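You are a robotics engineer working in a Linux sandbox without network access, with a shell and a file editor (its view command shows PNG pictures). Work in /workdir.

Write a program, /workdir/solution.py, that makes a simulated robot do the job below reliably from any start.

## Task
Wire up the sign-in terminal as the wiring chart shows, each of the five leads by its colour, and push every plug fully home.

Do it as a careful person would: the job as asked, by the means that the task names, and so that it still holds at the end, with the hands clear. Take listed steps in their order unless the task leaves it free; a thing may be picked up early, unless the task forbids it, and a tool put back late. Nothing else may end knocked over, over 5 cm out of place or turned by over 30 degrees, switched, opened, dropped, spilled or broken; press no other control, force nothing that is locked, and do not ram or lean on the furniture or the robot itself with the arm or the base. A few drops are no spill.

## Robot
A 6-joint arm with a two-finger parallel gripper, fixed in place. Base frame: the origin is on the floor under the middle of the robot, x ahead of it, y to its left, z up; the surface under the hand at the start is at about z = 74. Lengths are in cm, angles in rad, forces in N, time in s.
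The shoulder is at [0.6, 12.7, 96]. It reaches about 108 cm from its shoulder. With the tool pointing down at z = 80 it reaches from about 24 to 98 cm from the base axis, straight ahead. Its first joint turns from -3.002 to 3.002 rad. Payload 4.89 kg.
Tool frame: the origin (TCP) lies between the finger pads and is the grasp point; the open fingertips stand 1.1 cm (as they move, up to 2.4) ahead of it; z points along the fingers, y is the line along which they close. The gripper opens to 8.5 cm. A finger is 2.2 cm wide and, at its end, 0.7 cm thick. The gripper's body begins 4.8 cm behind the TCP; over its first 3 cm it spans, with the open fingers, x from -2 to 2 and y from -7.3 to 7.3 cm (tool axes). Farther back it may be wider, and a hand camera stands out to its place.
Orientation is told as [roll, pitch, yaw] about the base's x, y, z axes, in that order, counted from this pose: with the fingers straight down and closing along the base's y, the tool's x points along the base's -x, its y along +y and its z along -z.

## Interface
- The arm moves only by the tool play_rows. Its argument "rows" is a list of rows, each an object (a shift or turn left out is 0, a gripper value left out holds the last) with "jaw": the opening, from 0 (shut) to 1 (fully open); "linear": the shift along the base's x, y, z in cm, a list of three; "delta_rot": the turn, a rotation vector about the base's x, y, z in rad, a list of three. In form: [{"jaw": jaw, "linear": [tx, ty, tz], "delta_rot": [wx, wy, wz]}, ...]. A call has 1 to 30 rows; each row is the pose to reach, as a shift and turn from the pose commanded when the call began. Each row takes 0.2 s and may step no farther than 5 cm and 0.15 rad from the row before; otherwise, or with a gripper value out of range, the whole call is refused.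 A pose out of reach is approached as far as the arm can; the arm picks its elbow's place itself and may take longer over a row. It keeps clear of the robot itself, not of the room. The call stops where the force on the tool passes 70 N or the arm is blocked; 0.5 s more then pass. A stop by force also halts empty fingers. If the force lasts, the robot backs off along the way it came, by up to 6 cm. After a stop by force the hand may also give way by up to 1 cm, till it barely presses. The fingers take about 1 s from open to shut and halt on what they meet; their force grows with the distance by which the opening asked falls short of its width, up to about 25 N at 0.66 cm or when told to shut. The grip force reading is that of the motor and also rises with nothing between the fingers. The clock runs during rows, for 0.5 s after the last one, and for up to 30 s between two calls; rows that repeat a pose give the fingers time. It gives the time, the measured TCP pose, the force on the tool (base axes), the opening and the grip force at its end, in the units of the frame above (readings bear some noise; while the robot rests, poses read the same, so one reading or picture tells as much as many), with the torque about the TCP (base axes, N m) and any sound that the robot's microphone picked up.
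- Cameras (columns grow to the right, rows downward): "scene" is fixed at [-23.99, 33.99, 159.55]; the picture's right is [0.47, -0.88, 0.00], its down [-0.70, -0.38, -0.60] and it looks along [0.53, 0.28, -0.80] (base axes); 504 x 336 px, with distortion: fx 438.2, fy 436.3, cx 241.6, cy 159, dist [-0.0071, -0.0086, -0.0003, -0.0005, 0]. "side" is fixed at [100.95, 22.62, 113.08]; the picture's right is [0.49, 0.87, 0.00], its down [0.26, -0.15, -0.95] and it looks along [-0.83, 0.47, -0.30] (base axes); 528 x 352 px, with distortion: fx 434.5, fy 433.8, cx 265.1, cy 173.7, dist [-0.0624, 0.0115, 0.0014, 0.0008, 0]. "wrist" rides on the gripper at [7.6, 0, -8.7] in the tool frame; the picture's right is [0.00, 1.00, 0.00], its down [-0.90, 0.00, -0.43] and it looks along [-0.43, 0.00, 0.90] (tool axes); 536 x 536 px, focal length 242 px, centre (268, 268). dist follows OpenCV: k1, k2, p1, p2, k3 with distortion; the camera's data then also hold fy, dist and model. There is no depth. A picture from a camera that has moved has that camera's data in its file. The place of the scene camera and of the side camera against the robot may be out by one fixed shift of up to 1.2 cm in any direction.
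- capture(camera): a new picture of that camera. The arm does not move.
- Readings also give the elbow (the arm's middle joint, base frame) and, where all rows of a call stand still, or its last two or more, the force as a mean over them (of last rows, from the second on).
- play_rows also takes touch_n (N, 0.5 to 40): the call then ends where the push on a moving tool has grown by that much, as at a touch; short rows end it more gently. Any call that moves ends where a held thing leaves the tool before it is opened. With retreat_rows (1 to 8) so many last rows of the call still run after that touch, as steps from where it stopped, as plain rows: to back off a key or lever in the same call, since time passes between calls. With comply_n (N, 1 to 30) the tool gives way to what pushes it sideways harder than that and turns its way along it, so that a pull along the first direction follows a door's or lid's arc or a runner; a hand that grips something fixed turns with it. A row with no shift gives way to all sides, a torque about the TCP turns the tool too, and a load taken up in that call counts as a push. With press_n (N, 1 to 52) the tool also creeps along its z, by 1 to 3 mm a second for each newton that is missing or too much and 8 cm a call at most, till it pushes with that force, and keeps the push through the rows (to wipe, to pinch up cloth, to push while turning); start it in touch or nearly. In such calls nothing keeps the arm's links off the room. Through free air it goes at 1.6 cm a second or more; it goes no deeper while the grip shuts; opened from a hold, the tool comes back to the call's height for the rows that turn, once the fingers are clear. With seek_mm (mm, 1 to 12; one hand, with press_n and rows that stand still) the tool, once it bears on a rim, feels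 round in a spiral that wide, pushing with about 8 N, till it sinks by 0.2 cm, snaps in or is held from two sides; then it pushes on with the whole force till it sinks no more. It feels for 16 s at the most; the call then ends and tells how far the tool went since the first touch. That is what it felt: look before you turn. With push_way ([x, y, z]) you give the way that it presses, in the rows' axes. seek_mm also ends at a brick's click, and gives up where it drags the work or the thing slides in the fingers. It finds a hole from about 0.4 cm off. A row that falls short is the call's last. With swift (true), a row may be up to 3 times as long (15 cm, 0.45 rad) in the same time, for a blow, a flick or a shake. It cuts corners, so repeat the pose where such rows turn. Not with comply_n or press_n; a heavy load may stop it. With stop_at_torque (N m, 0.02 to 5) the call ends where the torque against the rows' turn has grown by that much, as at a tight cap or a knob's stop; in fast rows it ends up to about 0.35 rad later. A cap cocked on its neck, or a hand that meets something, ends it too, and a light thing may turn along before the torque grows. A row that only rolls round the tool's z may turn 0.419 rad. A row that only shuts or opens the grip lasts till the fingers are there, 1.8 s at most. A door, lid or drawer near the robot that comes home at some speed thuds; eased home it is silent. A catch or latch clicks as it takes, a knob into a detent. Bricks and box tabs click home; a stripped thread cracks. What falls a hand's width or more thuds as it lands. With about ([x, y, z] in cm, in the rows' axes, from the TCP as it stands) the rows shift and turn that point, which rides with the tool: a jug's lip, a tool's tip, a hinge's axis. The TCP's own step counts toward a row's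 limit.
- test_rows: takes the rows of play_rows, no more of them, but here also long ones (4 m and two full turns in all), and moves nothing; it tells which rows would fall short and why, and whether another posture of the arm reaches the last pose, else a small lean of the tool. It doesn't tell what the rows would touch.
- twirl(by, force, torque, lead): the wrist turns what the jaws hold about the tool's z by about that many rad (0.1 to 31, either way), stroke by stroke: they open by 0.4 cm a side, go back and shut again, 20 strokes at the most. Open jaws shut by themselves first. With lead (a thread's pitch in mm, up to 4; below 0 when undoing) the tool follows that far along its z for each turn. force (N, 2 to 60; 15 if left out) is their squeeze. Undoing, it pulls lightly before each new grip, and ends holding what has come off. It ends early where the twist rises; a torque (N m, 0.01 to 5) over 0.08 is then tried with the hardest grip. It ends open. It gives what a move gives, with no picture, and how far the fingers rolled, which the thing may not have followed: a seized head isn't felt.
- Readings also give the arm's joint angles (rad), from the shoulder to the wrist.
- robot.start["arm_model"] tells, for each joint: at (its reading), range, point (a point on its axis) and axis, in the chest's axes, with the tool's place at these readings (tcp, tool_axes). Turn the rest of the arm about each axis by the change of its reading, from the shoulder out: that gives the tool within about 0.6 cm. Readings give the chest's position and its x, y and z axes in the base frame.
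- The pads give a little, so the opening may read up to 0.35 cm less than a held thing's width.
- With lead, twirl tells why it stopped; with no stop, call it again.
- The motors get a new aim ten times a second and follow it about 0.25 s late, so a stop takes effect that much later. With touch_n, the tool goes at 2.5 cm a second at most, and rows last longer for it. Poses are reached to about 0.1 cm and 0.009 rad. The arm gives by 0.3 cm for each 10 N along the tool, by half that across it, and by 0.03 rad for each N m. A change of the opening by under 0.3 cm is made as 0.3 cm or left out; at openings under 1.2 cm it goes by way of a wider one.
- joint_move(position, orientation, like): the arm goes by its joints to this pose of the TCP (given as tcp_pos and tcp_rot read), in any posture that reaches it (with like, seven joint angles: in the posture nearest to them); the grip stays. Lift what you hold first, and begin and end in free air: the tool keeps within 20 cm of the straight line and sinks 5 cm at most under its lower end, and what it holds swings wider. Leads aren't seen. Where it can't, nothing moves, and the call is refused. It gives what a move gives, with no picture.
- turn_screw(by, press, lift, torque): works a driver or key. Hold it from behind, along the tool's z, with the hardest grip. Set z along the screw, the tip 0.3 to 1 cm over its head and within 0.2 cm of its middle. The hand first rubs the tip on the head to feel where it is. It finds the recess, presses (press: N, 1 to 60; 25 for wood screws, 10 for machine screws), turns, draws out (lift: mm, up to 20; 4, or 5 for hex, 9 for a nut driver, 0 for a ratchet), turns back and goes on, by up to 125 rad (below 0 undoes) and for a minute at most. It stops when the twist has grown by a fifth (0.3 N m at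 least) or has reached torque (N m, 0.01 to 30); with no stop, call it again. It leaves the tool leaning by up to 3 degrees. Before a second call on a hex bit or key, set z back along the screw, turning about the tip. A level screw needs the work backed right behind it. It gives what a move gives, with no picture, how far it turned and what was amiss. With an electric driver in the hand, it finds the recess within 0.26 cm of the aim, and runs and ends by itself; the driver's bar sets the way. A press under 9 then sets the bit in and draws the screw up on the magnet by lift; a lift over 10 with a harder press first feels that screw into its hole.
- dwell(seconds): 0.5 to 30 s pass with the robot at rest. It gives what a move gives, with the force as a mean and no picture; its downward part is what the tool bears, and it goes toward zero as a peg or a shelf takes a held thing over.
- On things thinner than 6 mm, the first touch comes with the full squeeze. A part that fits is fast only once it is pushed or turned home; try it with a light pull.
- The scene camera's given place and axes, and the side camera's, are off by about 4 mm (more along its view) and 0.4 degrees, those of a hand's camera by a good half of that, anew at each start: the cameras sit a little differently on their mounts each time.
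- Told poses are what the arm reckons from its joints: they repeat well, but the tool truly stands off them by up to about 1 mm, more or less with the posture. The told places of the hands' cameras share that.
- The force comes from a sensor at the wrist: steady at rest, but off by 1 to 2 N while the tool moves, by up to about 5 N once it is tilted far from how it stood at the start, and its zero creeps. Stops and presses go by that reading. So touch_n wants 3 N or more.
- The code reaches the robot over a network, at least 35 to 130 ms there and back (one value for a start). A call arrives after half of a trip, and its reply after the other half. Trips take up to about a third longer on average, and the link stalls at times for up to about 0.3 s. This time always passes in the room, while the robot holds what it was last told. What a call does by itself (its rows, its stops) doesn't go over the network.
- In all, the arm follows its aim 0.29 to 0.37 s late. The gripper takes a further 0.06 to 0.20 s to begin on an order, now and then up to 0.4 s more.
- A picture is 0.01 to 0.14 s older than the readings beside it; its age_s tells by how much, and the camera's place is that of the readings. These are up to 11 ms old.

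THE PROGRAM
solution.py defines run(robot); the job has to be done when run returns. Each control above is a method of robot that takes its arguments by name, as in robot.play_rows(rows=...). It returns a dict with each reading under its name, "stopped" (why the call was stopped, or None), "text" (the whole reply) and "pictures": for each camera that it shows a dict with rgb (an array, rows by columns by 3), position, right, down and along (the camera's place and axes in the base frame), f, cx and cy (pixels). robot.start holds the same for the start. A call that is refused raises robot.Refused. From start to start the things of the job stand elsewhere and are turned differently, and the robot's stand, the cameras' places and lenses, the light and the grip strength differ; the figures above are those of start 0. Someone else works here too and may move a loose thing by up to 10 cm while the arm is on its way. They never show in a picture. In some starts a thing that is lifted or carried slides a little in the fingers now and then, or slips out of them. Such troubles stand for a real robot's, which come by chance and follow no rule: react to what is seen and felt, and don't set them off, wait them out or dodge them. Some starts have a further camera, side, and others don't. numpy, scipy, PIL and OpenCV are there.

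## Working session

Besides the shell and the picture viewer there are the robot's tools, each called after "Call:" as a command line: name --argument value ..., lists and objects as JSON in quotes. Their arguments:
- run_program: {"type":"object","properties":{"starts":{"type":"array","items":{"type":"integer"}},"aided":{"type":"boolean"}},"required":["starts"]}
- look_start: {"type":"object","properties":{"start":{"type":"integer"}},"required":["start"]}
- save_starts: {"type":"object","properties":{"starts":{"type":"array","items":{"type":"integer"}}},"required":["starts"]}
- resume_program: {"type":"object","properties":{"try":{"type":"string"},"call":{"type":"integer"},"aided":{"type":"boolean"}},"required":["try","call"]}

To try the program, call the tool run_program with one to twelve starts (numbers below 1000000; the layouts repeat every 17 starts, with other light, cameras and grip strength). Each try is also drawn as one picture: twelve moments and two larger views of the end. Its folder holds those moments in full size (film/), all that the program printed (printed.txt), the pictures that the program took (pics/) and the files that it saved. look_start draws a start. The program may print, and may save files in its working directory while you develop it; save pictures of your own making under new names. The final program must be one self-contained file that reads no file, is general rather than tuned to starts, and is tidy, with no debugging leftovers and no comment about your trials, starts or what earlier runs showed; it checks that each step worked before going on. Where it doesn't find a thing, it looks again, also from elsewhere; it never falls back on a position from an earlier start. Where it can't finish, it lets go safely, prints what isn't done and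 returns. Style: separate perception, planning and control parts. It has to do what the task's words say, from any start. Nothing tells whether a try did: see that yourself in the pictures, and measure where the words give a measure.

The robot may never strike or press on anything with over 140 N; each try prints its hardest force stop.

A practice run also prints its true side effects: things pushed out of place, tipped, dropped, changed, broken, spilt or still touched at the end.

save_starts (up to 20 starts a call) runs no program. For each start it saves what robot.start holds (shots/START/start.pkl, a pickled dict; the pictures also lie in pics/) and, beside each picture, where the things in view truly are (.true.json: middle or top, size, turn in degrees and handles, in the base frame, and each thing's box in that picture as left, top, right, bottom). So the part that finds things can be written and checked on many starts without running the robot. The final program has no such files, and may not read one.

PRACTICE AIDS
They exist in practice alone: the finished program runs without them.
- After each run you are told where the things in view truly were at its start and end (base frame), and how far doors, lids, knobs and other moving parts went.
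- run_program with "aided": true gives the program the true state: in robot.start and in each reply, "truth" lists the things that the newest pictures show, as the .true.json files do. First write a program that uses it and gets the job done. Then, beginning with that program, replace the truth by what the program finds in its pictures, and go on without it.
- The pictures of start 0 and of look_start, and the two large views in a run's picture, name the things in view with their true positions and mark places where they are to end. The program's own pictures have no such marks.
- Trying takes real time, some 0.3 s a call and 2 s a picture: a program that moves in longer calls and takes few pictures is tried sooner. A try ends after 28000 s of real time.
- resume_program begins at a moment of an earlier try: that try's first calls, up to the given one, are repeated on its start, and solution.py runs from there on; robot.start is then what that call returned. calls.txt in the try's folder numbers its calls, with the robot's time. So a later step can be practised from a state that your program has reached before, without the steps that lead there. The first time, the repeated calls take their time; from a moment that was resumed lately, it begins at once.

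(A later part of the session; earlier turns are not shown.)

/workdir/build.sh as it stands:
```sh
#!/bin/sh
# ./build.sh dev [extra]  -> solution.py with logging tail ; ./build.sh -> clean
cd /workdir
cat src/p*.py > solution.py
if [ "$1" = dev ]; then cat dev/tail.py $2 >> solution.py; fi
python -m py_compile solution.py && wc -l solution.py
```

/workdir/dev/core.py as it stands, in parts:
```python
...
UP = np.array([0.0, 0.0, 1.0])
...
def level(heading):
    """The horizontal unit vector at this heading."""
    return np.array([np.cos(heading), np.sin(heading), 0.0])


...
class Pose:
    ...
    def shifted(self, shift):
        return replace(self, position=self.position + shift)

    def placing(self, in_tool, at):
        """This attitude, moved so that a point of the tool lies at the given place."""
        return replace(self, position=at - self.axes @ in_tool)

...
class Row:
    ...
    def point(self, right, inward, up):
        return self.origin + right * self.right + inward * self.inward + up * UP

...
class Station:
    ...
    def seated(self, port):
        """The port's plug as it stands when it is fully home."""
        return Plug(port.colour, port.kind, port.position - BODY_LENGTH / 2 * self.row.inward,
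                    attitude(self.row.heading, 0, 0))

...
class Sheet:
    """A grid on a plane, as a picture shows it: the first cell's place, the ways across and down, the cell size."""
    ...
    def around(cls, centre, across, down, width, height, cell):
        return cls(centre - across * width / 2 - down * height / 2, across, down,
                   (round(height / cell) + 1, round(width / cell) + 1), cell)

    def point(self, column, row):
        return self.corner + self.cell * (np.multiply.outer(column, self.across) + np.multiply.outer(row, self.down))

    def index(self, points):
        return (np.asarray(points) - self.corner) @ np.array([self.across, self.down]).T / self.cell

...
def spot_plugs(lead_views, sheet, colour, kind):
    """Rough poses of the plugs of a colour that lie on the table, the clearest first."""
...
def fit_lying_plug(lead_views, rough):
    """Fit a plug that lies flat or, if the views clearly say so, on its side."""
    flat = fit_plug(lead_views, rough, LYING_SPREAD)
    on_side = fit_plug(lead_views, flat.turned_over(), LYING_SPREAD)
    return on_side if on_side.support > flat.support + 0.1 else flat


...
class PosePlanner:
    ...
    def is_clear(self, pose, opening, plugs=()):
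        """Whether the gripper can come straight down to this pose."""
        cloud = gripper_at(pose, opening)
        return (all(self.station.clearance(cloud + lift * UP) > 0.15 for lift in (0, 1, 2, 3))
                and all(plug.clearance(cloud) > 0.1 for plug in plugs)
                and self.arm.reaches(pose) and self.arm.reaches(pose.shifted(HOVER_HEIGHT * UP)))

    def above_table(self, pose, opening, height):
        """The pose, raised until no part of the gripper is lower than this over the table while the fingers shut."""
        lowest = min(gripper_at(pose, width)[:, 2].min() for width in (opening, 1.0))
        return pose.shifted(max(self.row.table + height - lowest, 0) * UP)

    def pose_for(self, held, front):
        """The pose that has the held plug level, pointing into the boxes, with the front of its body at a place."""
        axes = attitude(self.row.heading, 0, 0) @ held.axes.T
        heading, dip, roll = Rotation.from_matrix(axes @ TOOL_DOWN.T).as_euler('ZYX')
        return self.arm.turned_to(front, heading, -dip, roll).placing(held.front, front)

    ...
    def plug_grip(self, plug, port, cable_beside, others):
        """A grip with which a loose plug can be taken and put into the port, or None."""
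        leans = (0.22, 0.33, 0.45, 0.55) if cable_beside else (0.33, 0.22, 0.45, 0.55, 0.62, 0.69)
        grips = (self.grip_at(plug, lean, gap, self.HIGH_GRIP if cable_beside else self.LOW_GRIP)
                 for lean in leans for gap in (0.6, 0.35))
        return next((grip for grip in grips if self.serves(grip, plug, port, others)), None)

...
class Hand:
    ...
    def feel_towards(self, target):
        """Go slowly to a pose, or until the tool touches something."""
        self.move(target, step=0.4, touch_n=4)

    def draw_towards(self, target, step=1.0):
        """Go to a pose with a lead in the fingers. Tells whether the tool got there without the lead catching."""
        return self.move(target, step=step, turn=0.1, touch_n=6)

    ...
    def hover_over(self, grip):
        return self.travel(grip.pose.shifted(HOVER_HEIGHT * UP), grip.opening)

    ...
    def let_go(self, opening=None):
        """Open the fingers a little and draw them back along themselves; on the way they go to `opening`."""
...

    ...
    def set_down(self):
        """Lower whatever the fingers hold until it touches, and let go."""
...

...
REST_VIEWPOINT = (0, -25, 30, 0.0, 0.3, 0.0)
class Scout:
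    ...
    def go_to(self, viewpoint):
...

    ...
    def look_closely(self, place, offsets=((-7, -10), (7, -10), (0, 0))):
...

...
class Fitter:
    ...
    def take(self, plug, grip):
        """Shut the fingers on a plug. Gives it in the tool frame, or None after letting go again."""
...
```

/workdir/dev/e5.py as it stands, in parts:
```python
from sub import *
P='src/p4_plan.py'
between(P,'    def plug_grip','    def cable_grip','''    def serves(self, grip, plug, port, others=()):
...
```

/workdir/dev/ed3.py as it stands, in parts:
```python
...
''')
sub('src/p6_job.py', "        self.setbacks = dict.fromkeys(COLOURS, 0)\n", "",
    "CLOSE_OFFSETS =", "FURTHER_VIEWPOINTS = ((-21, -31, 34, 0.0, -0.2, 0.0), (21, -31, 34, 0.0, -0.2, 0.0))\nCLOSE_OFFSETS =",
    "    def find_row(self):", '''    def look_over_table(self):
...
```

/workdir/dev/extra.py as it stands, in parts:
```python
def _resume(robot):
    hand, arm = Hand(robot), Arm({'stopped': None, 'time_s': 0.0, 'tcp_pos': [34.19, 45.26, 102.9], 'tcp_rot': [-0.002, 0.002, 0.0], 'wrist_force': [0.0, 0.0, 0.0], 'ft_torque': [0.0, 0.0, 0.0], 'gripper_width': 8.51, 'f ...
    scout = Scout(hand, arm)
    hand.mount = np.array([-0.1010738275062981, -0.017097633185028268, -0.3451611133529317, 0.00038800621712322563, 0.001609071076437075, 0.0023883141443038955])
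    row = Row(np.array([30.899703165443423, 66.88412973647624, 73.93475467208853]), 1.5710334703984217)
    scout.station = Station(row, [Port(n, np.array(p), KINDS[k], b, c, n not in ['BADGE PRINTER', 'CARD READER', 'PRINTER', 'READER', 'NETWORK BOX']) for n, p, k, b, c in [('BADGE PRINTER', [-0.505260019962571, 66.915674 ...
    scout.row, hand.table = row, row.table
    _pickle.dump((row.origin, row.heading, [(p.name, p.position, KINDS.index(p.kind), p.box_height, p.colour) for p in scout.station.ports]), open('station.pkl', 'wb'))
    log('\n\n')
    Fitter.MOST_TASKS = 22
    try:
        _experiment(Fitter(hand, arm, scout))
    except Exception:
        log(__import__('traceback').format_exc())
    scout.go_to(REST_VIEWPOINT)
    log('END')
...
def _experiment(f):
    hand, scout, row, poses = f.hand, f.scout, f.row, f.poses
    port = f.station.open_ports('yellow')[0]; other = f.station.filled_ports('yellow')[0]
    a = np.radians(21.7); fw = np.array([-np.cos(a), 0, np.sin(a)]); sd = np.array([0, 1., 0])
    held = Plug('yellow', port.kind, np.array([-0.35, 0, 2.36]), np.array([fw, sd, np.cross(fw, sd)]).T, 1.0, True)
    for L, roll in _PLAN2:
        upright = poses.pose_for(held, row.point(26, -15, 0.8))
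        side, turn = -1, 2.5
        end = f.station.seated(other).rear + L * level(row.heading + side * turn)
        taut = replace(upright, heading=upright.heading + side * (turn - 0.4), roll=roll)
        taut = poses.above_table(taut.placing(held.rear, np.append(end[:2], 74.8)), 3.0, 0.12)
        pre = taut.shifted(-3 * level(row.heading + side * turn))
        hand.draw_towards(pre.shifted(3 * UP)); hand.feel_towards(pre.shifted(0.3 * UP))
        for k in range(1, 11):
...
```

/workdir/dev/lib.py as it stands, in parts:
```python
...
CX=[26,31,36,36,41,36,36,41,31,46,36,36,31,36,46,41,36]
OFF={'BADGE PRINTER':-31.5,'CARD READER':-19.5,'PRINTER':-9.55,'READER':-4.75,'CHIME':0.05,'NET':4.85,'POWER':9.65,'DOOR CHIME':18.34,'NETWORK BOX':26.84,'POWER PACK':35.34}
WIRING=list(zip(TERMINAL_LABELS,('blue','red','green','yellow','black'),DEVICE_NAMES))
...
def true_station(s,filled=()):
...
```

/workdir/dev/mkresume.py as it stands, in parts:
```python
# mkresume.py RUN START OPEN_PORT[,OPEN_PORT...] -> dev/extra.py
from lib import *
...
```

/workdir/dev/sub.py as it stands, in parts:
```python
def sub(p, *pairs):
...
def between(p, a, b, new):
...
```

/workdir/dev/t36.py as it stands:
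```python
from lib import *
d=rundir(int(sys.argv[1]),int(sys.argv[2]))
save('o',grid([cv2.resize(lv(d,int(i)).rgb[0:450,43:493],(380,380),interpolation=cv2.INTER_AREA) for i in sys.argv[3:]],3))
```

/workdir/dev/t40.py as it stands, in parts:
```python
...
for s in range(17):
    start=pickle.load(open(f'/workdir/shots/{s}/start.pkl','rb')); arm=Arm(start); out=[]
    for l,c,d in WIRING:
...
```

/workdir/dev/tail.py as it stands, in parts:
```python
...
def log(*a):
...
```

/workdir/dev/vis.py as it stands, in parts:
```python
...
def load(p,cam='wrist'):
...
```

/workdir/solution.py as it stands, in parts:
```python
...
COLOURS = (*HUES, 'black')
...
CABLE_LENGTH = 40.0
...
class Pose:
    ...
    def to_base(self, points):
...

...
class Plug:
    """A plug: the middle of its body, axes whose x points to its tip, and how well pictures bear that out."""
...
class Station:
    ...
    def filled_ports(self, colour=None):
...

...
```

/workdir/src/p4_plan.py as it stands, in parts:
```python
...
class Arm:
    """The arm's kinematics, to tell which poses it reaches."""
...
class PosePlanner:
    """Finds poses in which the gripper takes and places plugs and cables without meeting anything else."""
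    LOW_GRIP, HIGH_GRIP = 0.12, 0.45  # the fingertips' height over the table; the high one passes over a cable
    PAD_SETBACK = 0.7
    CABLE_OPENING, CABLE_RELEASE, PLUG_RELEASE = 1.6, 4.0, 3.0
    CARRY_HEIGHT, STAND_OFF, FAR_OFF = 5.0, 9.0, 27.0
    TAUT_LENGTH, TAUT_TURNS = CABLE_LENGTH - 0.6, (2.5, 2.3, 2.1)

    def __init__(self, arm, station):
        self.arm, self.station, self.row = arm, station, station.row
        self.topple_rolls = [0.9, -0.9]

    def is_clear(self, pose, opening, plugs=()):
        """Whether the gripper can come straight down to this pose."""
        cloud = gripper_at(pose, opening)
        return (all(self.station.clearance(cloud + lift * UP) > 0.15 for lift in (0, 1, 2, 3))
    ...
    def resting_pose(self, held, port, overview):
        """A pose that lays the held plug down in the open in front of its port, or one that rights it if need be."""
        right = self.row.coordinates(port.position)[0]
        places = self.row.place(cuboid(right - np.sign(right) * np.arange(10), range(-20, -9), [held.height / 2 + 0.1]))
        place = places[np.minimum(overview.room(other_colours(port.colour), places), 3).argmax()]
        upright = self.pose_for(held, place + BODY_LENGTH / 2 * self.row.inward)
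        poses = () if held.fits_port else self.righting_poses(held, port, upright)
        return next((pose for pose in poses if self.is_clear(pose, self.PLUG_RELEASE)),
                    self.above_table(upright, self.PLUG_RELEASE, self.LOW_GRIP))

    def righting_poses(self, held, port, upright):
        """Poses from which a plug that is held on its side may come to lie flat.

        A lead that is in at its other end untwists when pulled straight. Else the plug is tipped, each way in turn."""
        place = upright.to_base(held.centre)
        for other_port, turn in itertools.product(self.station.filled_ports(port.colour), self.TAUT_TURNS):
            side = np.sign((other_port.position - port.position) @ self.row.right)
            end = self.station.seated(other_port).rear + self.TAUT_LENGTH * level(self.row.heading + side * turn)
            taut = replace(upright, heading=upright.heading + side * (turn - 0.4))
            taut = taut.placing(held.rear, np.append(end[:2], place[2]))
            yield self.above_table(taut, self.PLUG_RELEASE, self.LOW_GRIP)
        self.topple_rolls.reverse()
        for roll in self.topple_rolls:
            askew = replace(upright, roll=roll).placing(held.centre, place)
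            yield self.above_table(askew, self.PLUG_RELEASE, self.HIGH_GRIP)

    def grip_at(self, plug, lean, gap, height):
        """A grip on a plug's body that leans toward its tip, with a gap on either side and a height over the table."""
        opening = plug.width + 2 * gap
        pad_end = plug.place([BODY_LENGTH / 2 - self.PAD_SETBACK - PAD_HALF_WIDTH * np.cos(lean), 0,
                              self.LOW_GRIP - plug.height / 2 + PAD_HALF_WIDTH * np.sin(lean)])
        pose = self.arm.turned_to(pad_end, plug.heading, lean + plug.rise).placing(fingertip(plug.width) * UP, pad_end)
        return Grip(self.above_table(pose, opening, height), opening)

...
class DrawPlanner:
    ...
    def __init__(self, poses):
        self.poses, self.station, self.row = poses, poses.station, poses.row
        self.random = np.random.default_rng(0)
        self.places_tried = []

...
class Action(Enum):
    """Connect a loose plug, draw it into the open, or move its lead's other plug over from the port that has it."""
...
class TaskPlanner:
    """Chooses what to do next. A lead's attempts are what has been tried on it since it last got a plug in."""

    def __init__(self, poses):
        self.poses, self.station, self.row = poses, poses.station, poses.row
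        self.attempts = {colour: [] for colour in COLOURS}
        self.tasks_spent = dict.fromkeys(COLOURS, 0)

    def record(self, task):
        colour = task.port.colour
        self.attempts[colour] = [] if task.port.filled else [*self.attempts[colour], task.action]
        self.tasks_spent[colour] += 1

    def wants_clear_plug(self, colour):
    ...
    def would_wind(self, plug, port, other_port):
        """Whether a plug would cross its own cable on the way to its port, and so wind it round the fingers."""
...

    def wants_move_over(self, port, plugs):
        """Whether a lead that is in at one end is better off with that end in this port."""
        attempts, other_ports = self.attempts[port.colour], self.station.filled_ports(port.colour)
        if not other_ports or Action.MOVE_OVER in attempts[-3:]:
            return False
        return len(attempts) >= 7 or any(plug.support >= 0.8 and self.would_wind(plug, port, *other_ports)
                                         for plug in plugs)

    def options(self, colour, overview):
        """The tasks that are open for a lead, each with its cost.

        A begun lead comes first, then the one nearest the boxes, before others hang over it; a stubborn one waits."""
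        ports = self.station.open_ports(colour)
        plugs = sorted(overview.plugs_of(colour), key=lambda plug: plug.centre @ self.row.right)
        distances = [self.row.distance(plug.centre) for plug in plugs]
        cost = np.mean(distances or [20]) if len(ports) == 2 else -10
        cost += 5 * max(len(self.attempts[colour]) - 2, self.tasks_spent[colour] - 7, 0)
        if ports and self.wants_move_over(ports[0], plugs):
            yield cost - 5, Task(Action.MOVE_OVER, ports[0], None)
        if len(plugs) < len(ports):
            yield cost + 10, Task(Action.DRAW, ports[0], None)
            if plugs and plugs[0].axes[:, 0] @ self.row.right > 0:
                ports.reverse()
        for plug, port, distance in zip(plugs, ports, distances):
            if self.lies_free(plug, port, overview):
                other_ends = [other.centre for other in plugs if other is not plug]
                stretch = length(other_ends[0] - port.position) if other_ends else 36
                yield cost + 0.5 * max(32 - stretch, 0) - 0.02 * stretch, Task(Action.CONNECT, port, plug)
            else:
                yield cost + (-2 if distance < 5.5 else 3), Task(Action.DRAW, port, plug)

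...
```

```bash
cd /workdir; cat $(ls -d runs/* | tail -1)/log.txt | cut -c1-220
```

```text
L 38.80 [-1.3  0.5  0.6] [0.05, -0.05, -0.01]
L 39.20 [-1.3  0.8  0. ] [0.04, -0.04, -0.03]
L 39.38 [-1.1  0.3  0.8] [0.17, 0.05, 0.0]
L 39.72 [-2.3  1.3  1. ] [0.12, -0.05, 0.0]
L 40.07 [-2.7  2.   1.1] [0.17, 0.01, 0.0]
L 40.31 [-3.   3.2  0.8] [0.14, 0.05, -0.04]
L 40.52 [-3.8  4.4  0.9] [0.14, 0.08, -0.05]
L 40.87 [-5.7  6.4  1.1] [0.18, 0.06, -0.05]
  close yellow [ 27.8 -34.9   0.8] h-34 r4 roll-20 s0.89  cov/beside [0, 0]
  grasp True lean0.40 roll0.00 open2.6 dz0.03 w 1.21 25.3
  pick x-0.45 z2.43 lean18.5 s0.89
RESULT 41.5 0 on_side True
L 38.80 [-0.5 -0.9  0.8] [-0.02, 0.04, 0.05]
L 39.10 [ 0.  -0.1  0.6] [-0.06, 0.1, 0.04]
L 39.44 [-0.7  0.3  0.9] [-0.09, 0.08, 0.0]
L 39.66 [-0.5  1.1  1. ] [-0.12, 0.15, 0.01]
L 39.99 [-1.   1.4  0.7] [-0.03, 0.16, 0.05]
L 40.25 [-1.8  2.6  0.6] [-0.04, 0.17, 0.05]
L 40.55 [-3.   3.7  0.3] [0.07, 0.18, 0.1]
L 40.79 [-4.2  5.5  0.5] [0.03, 0.2, 0.06]
  close yellow [ 27.9 -34.8   0.8] h-31 r4 roll-15 s0.88  cov/beside [0, 0]
  grasp True lean0.40 roll0.00 open2.6 dz-0.01 w 1.21 26.7
  pick x-0.44 z2.39 lean18.9 s0.88
RESULT 41.5 0.6 on_side True
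L 38.88 [-1.3 -0.7  0.9] [0.22, -0.17, 0.06]
L 39.08 [-1.7 -0.5  1. ] [0.21, -0.2, 0.08]
L 39.43 [-1.6  0.   1. ] [0.16, -0.15, 0.06]
L 39.70 [-1.5  0.2  0.5] [0.15, -0.13, 0.03]
L 40.02 [-1.7  0.9  0.5] [0.16, -0.07, -0.02]
L 40.27 [-2.5  1.5  1.1] [0.3, -0.05, -0.03]
L 40.48 [-3.8  2.9  0.7] [0.23, -0.11, 0.0]
L 40.85 [-5.   4.9  1.1] [0.32, 0.0, -0.06]
  close yellow [ 28.8 -36.1   0.8] h-39 r6 roll-7 s0.97  cov/beside [0, 0]
  grasp True lean0.44 roll0.00 open2.6 dz0.07 w 1.21 24.7
  pick x-0.41 z2.45 lean18.7 s0.97
RESULT 41.5 -0.5 on_side True
END
```

```bash
cd /workdir/dev && ls ../runs/038_start137/*.pkl | wc -l; python t36.py 38 137 0 1 2 6 7 8 12 13 14 16 22 23 | tail -1
```

```text
28
```

View /workdir/v/o.png

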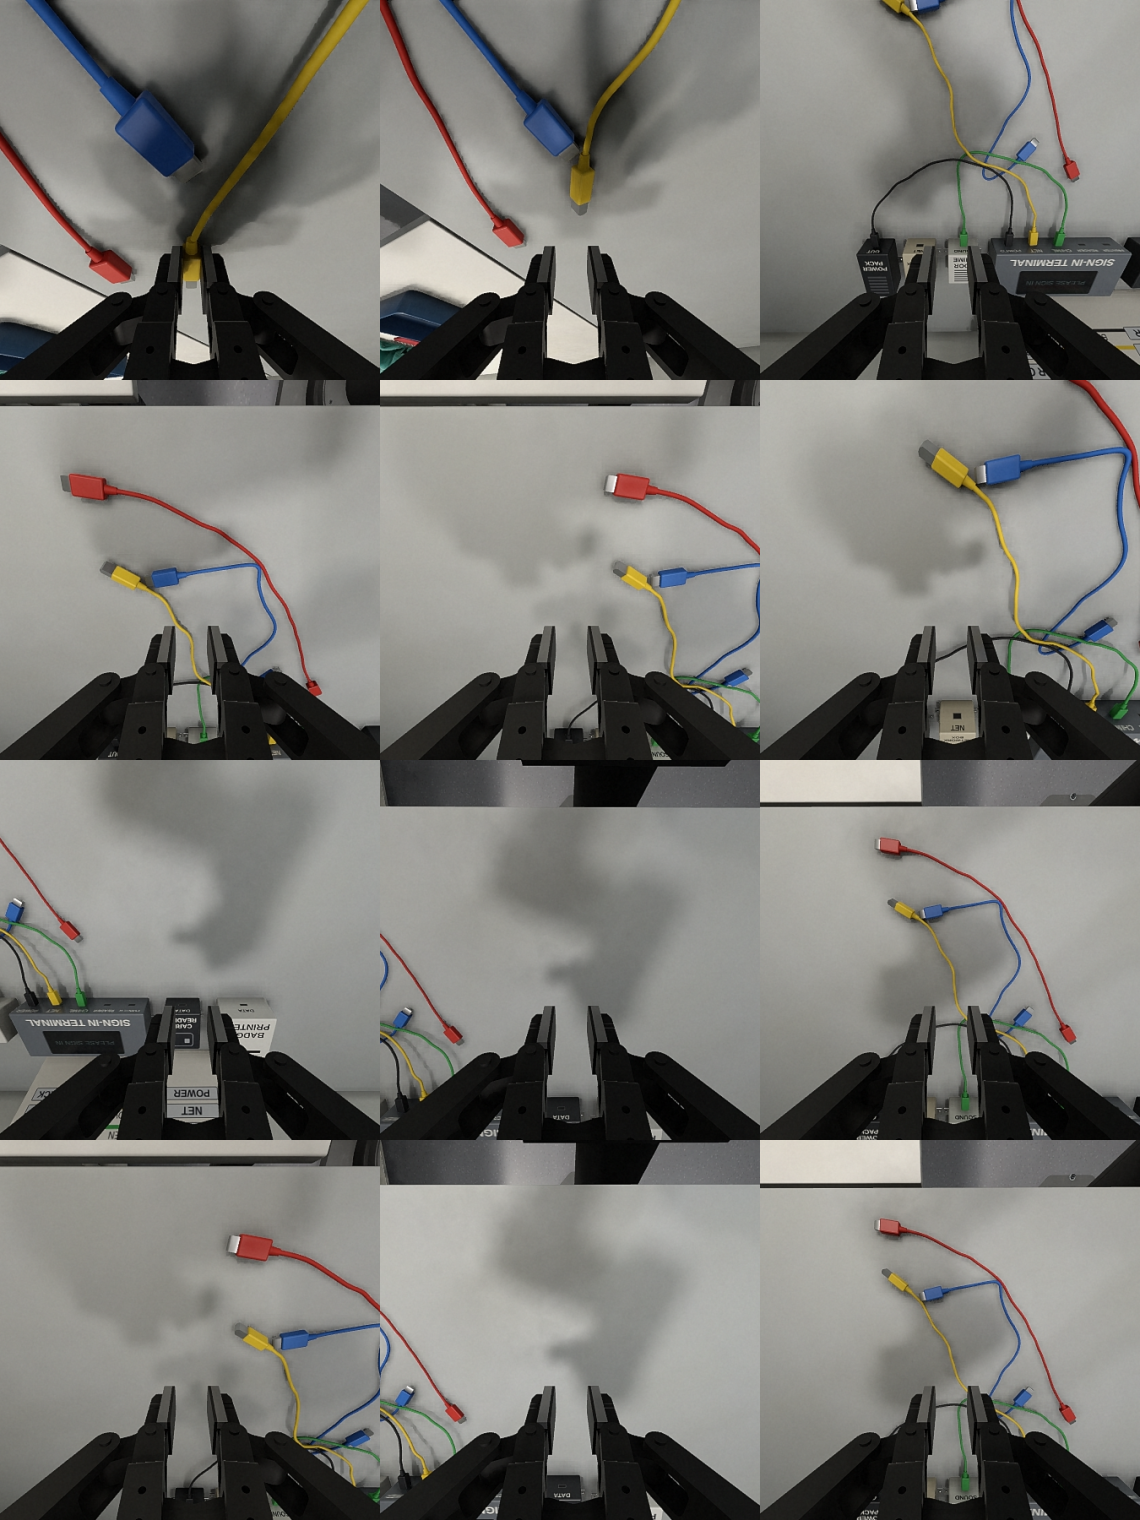

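```bash
cd /workdir/dev && python - <<'E'
s=open('extra.py').read()
s=s[:s.index('    for L, roll in _PLAN2:')]+'''    for L, turn, head, roll, lift in _PLAN2:
        upright = poses.pose_for(held, row.point(26, -15, 0.8))
        end = f.station.seated(other).rear + L * level(row.heading - turn)
        pose = replace(upright, heading=upright.heading + head, roll=roll)
        pose = poses.above_table(pose.placing(held.rear, np.append(end[:2], 74.8)), 3.0, 0.45 if roll else 0.12)
        log('LAY', L, turn, head, roll, lift, poses.is_clear(pose, 3.0))
        if lift: hand.draw_towards(pose.shifted(lift * UP))
        hand.draw_towards(pose.shifted(3 * UP)); hand.feel_towards(pose); hand.let_go()
        for _ in range(2):
            lvs = scout.look_closely(pose.position)
            sheet = Sheet.around(pose.position * [1, 1, 0] + [0, 0, 74.6], row.right, -row.inward, 24, 24, 0.1)
            guess = spot_plugs(lvs, sheet, 'yellow', port.kind)
            if not guess: log('not seen'); return
            plug = fit_lying_plug(lvs, guess[0])
            grip = poses.plug_grip(plug, port, False, [])
            if not grip: log('no grip'); return
            held = grip and hand.hover_over(grip) and f.take(plug, grip)
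            if held: break
        else:
            return
        log('RESULT on_side', held.on_side)
        hand.draw_towards(grip.pose.shifted(5 * UP))
_PLAN2 = [(20, 2.3, -2.0, 0, 24), (25, 2.0, -1.2, 0.9, 0), (20, 2.2, 1.0, -0.9, 0), (30, 2.0, 0.0, 0.9, 0), (16, 2.3, -1.2, 0.9, 0), (16, 2.3, -1.2, -0.9, 0),
          (25, 2.2, -3.3, 0, 0), (20, 2.2, 1.5, 0, 20), (33, 2.1, -1.5, 0.9, 0), (22, 2.2, 0, 0, 22)]
'''
s=s.replace("    scout.go_to(REST_VIEWPOINT)","    hand.set_down(); scout.go_to(REST_VIEWPOINT)")
open('extra.py','w').write(s)
E
cd .. && ./build.sh dev dev/extra.py
```

```text
1973 solution.py
```

Call:
resume_program --try "033_start137" --call 941

```text
start 137: the program ran to its end; ended at 2067 s after 120 calls; force stops 0; side effects: none; picture: runs/039_start137/film.png
truly, at the start (base frame, cm): blue lead middle [21.5, 50.4, 74.2]; blue plug middle [42.7, 55.3, 74.6], turned -87.0 degrees; blue plug middle [0.5, 43.9, 74.6], turned 103.0 degrees; red lead middle [29.2, 44.7, 74.2]; red plug middle [7.1, 44.0, 74.6], turned 92.0 degrees; red plug middle [51.4, 45.5, 74.6], turned -88.0 degrees; green lead middle [37.2, 60.4, 74.2]; green plug middle [59.3, 56.7, 74.6], turned -99.0 degrees; green plug middle [15.1, 64.1, 74.6], turned 80.0 degrees; yellow lead middle [35.9, 49.1, 74.3]; yellow plug middle [14.2, 51.4, 74.7], turned 72.0 degrees; yellow plug middle [58.1, 50.6, 74.6], turned -87.0 degrees; black lead middle [17.3, 60.0, 74.2]; black plug middle [39.4, 59.0, 74.6], turned -93.0 degrees; black plug middle [-4.9, 61.0, 74.6], turned 87.0 degrees
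truly, at the end (base frame, cm): blue lead middle [44.2, 42.0, 74.3]; blue plug middle [54.6, 32.1, 74.6], turned -80.0 degrees; blue plug middle [39.3, 50.0, 74.6], turned 141.0 degrees; red lead middle [43.1, 35.0, 74.2]; red plug middle [30.9, 53.0, 74.6], turned 34.0 degrees; red plug middle [60.6, 23.3, 74.6], turned -98.0 degrees; green lead middle [41.9, 55.2, 75.5]; green plug middle [49.3, 65.8, 77.0], turned 0.0 degrees; green plug middle [31.0, 65.8, 77.0], turned 0.0 degrees; yellow lead middle [44.5, 57.3, 77.6]; yellow plug middle [53.1, 51.1, 75.1], turned 128.0 degrees; yellow plug middle [35.9, 65.6, 77.0], turned 2.0 degrees; black lead middle [52.4, 55.8, 75.9]; black plug middle [40.6, 65.5, 77.0], turned 1.0 degrees; black plug middle [66.2, 65.3, 77.0], turned -4.0 degrees; wiring chart middle [23.5, 88.5, 88.7], turned 1.0 degrees
```

```bash
cd /workdir; cat $(ls -d runs/* | tail -1)/log.txt | grep -v "pick x" | cut -c1-160
```

```text
LAY 20 2.3 -2.0 0 24 True
  close yellow [ 25.7 -22.3   0.7] h-27 r3 roll9 s0.89  cov/beside [0, 0]
  grasp True lean0.38 roll0.00 open2.6 dz-0.03 w 1.21 26.2
RESULT on_side True
LAY 25 2.0 -1.2 0.9 0 True
  close yellow [ 29.9 -12.9   0.9] h36 r-1 roll-10 s0.74  cov/beside [1, 1]
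  grasp True lean0.31 roll0.00 open2.6 dz0.69 w 0.35 23.1
   move short t1925 v6 [58.63 52.52 82.66] 0.62 at [58.64 52.42 81.83] 0.62  [] [1.3, -0.2, 0.7]
  pick None
  close yellow [ 30.5 -12.8   0.3] h35 r2 roll-23 s0.83  cov/beside [1, 0]
  grasp True lean0.36 roll0.00 open2.6 dz0.03 w 1.21 27.0
RESULT on_side True
LAY 20 2.2 1.0 -0.9 0 True
   move short t1951 v9 [49.87 50.88 80.81] 2.57 at [53.16 51.68 81.1 ] 1.99 stopped in row 6: the force on the tool changed by as much as was asked; the com [] 
  close yellow [ 29.6 -15.4   0.8] h28 r-0 roll1 s0.97  cov/beside [0, 0]
  grasp True lean0.33 roll0.00 open2.6 dz0.02 w 1.21 25.5
RESULT on_side True
LAY 30 2.0 0.0 0.9 0 False
   move short t1986 v12 [67.73 50.82 82.66] 1.55 at [64.04 51.82 79.87] 1.55  ['out of reach, approached as far as the arm can: row 1 (row 1: joint 3 at its end
   move short t1987 v12 [64.04 51.82 85.43] 1.55 at [63.87 51.76 83.56] 1.55  ['out of reach, approached as far as the arm can: row 2 (row 2: joint 3 at its end
  close yellow [ 30.4 -13.1   1. ] h55 r-4 roll12 s0.90  cov/beside [0, 0]
  grasp True lean0.27 roll0.00 open2.6 dz0.08 w 1.23 23.4
RESULT on_side True
LAY 16 2.3 -1.2 0.9 0 True
  close yellow [ 21.8 -15.9   1.1] h24 r-12 roll16 s0.92  cov/beside [0, 0]
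  grasp True lean0.13 roll0.00 open2.6 dz-0.01 w 1.8 26.9
  pick None
  close yellow [ 21.9 -16.    1.1] h25 r-10 roll23 s0.88  cov/beside [0, 0]
  grasp True lean0.16 roll0.00 open2.6 dz0.03 w 1.8 24.1
  pick None
  set_down NoneType: None

END
```

```bash
cd /workdir && for f in runs/0{25,26,27,28,29,30,31,32,33}_*/log.txt; do [ -f $f ] && grep "^TASK" $f | awk -v f=$(dirname $f | xargs basename) '{n=$NF; if(n>=4){a=""; for(i=4;i<=NF;i++){if($i=="DRAW"||$i=="connect"||$i=="MOVE"){a=$i" "$(i+1); break}}; s=s" | "a" "n" ("$(NF-2)")"}} END{if(s)print f, substr(s,1,260)}'; done
```

```text
025_start104  | DRAW yellow 4 (5) | connect yellow 5 (5)
025_start108  | connect black 4 (2)
025_start115  | connect black 4 (7)
025_start117  | connect blue 4 (5)
026_start106  | DRAW black 4 (9) | connect black 5 (9)
026_start116  | DRAW black 4 (1) | DRAW black 5 (1) | DRAW black 6 (1) | DRAW black 7 (1) | DRAW black 8 (1) | DRAW black 9 (1) | DRAW black 10 (1) | DRAW black 11 (1) | DRAW black 12 (1) | DRAW black 13 (1) | DRAW black 14 (1) | DRAW black 15 (1) | DRAW black 16 (1) | DRA
026_start119  | connect black 4 (2) | connect black 5 (2) | DRAW black 6 (2) | connect black 7 (2) | connect black 8 (2) | DRAW black 9 (2) | connect black 10 (2) | connect black 11 (2) | DRAW black 12 (2) | connect black 13 (2) | connect black 14 (2)
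026_start122  | connect black 4 (3)
026_start125  | connect black 4 (9)
026_start126  | connect red 4 (7) | connect red 5 (7)
028_start116  | connect black 4 (2) | DRAW black 5 (2) | connect black 6 (2) | DRAW black 4 (1) | DRAW black 5 (1) | DRAW black 6 (1) | MOVE None 7 (1) | connect black 8 (2)
031_start116  | DRAW black 4 (1) | DRAW black 5 (1) | MOVE None 6 (1) | DRAW black 4 (1) | MOVE None 5 (1)
032_start123  | connect blue 4 (7)
032_start127  | connect black 4 (6)
032_start128  | DRAW blue 4 (7) | DRAW blue 5 (7) | connect blue 6 (7)
032_start130  | connect black 4 (7)
032_start132  | connect black 4 (7)
033_start133  | DRAW blue 4 (9) | connect blue 5 (9) | connect blue 6 (9)
033_start136  | connect red 4 (1)
033_start137  | DRAW yellow 4 (5) | DRAW yellow 5 (5) | DRAW yellow 6 (5) | MOVE None 7 (5) | MOVE None 4 (5) | connect yellow 4 (5) | connect yellow 5 (5) | DRAW yellow 6 (5) | MOVE None 7 (5) | connect yellow 4 (5) | connect yellow 5 (5) | DRAW yellow 6 (5) | MOVE None 7
033_start141  | DRAW black 4 (7) | DRAW black 5 (7) | connect black 6 (7)
033_start142  | connect black 4 (4) | DRAW blue 4 (1) | DRAW blue 5 (1) | connect blue 6 (1)
033_start144  | DRAW black 4 (6) | DRAW black 5 (2) | connect black 6 (2)
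```

```bash
cd /workdir/dev && python - <<'E'
from sub import *
sub('src/p4_plan.py',
'''TAUT_LENGTH, TAUT_TURNS = CABLE_LENGTH - 0.6, (2.5, 2.3, 2.1)
''','''TAUT_LENGTH, TAUT_TURNS = CABLE_LENGTH - 0.6, (2.55, 2.3, 2.0)
    TOPPLE_ROLL = 0.9
''',
'''        self.topple_rolls = [0.9, -0.9]
''','''        self.random = np.random.default_rng(0)
''',
'''        poses = () if held.fits_port else self.righting_poses(held, port, upright)
''','''        poses = () if held.fits_port else self.random.permutation(list(self.righting_poses(held, port, upright)))
''',
'''        self.tasks_spent = dict.fromkeys(COLOURS, 0)
''','''        self.setbacks = dict.fromkeys(COLOURS, 0)
''',
'''        self.tasks_spent[colour] += 1
''','''        self.setbacks[colour] = 0 if task.port.filled and task.action is Action.CONNECT else self.setbacks[colour] + 1
''',
'''        cost += 5 * max(len(self.attempts[colour]) - 2, self.tasks_spent[colour] - 7, 0)
''','''        cost += 5 * max(len(self.attempts[colour]) - 2, 0) + 40 * (self.setbacks[colour] // self.PATIENCE)
''',
'''        return len(attempts) >= 7 or any(plug.support >= 0.8 and self.would_wind(plug, port, *other_ports)
                                         for plug in plugs)
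''','''        return len(attempts) >= self.PATIENCE or any(plug.support >= 0.8 and self.would_wind(plug, port, *other_ports)
                                                     for plug in plugs)
''',
'''    """Chooses what to do next. A lead's attempts are what has been tried on it since it last got a plug in."""
''','''    """Chooses what to do next.

    A lead's attempts are the actions since one of its plugs went into a port; its setbacks go on past a move over."""
    PATIENCE = 7
''')
between('src/p4_plan.py','    def righting_poses(','    def grip_at(','''    def righting_poses(self, held, port, upright):
        """Poses from which a plug that is held on its side may come to lie flat.

        They tip it over, or take twist out of its cable by pulling that straight from the lead's other port."""
        place = upright.to_base(held.centre)
        for roll in (-self.TOPPLE_ROLL, self.TOPPLE_ROLL):
            askew = replace(upright, roll=roll).placing(held.centre, place)
            yield self.above_table(askew, self.PLUG_RELEASE, self.HIGH_GRIP)
        for other_port, turn in itertools.product(self.station.filled_ports(port.colour), self.TAUT_TURNS):
            turn *= np.sign((other_port.position - port.position) @ self.row.right)
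            end = self.station.seated(other_port).rear + self.TAUT_LENGTH * level(self.row.heading + turn)
            taut = replace(upright, heading=upright.heading + turn).placing(held.rear, np.append(end[:2], place[2]))
            yield self.above_table(taut, self.PLUG_RELEASE, self.LOW_GRIP)

''')
E
cd .. && ./build.sh && awk 'length>120' solution.py; cd dev; python t40.py | cut -c1-200; python - <<'E'
from lib import *
s=9; start=pickle.load(open(f'/workdir/shots/{s}/start.pkl','rb')); arm=Arm(start)
st=true_station(s,('NET',)); P=PosePlanner(arm,st); port=[p for p in st.ports if p.name=='NETWORK BOX'][0]
an=0.35; fw=np.array([-np.cos(an),0,np.sin(an)]); sd=np.array([0,1.,0])
held=Plug('yellow',port.kind,np.array([-0.35,0,2.36]),np.array([fw,sd,np.cross(fw,sd)]).T,1.0,True)
class O:
    def room(s,c,p): return np.ones(len(p))*3
for i in range(6): print(P.resting_pose(held,port,O()))
print(P.resting_pose(replace(held,on_side=False),port,O()))
E
```

```text
1830 solution.py
0 xxxxx ( -7,60) xxxxx ( 15,60) xxxxx (  5,60) xxxxx ( 19,60) xxxxx ( 51,60) xx..x ( 29,60)
1 xxxxx ( -2,50) xxxxx ( 20,50) xx.xx ( 10,50) xxxxx ( 24,50) xxxxx ( 56,50) xx..x ( 34,50)
2 xx.xx (  3,50) xxxxx ( 25,50) xx.xx ( 15,50) xxxxx ( 29,50) x.xxx ( 61,50) xx..x ( 39,50)
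3 xx.xx (  3,50) xxxxx ( 25,50) xx.xx ( 15,50) xxxxx ( 29,50) x.xxx ( 61,50) xx..x ( 39,50)
4 xx.xx (  8,55) xxxxx ( 30,55) xx.xx ( 20,55) xxxxx ( 34,55) x.xxx ( 66,55) xx..x ( 44,55)
5 xx.xx (  3,50) xxxxx ( 25,50) xx.xx ( 15,50) xxxxx ( 29,50) x.xxx ( 61,50) xx..x ( 39,50)
6 xx.xx (  3,50) xxxxx ( 25,50) xx.xx ( 15,50) xxxxx ( 29,50) x.xxx ( 61,50) xx..x ( 39,50)
7 xx.xx (  8,55) xxxxx ( 30,55) xx.xx ( 20,55) xxxxx ( 34,55) x.xxx ( 66,55) xx..x ( 44,55)
8 xxxxx ( -2,50) xxxxx ( 20,50) xx.xx ( 10,50) xxxxx ( 24,50) xxxxx ( 56,50) xx..x ( 34,50)
9 xx.xx ( 13,50) xxxxx ( 35,50) xx.xx ( 25,50) xxxxx ( 39,50) x.xxx ( 71,50) xx..x ( 49,50)
10 xx.xx (  3,60) xxxxx ( 25,60) xx.xx ( 15,60) xxxxx ( 29,60) x.xxx ( 61,60) xx..x ( 39,60)
11 xx.xx (  3,50) xxxxx ( 25,50) xx.xx ( 15,50) xxxxx ( 29,50) x.xxx ( 61,50) xx..x ( 39,50)
12 xxxxx ( -2,60) xxxxx ( 20,60) xx.xx ( 10,60) xxxxx ( 24,60) x.xxx ( 56,60) xx..x ( 34,60)
13 xx.xx (  3,50) xxxxx ( 25,50) xx.xx ( 15,50) xxxxx ( 29,50) x.xxx ( 61,50) xx..x ( 39,50)
14 xx.xx ( 13,50) xxxxx ( 35,50) xx.xx ( 25,50) xxxxx ( 39,50) x.xxx ( 71,50) xx..x ( 49,50)
15 xx.xx (  8,50) xxxxx ( 30,50) xx.xx ( 20,50) xxxxx ( 34,50) x.xxx ( 66,50) xx..x ( 44,50)
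16 xx.xx (  3,60) xxxxx ( 25,60) xx.xx ( 15,60) xxxxx ( 29,60) x.xxx ( 61,60) xx..x ( 39,60)
Pose(position=array([73.53, 29.45, 76.9 ]), heading=np.float64(-0.9792036732051033), lean=np.float64(0.34999999999999987), roll=np.float64(-1.1102230246251565e-16))
Pose(position=array([87.82, 46.28, 76.9 ]), heading=np.float64(-0.42920367320510344), lean=np.float64(0.34999999999999987), roll=np.float64(-1.1102230246251565e-16))
Pose(position=array([70.99, 46.17, 77.88]), heading=np.float64(1.5707963267948966), lean=np.float64(0.34999999999999987), roll=-0.9)
Pose(position=array([81.17, 36.11, 76.9 ]), heading=np.float64(-0.7292036732051033), lean=np.float64(0.34999999999999987), roll=np.float64(-1.1102230246251565e-16))
Pose(position=array([87.82, 46.28, 76.9 ]), heading=np.float64(-0.42920367320510344), lean=np.float64(0.34999999999999987), roll=np.float64(-1.1102230246251565e-16))
Pose(position=array([87.82, 46.28, 76.9 ]), heading=np.float64(-0.42920367320510344), lean=np.float64(0.34999999999999987), roll=np.float64(-1.1102230246251565e-16))
Pose(position=array([72.84, 45.86, 76.82]), heading=np.float64(1.5707963267948966), lean=np.float64(0.34999999999999987), roll=np.float64(-1.1102230246251565e-16))
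```

```bash
cd /workdir && ./build.sh dev
```

```text
1926 solution.py
```

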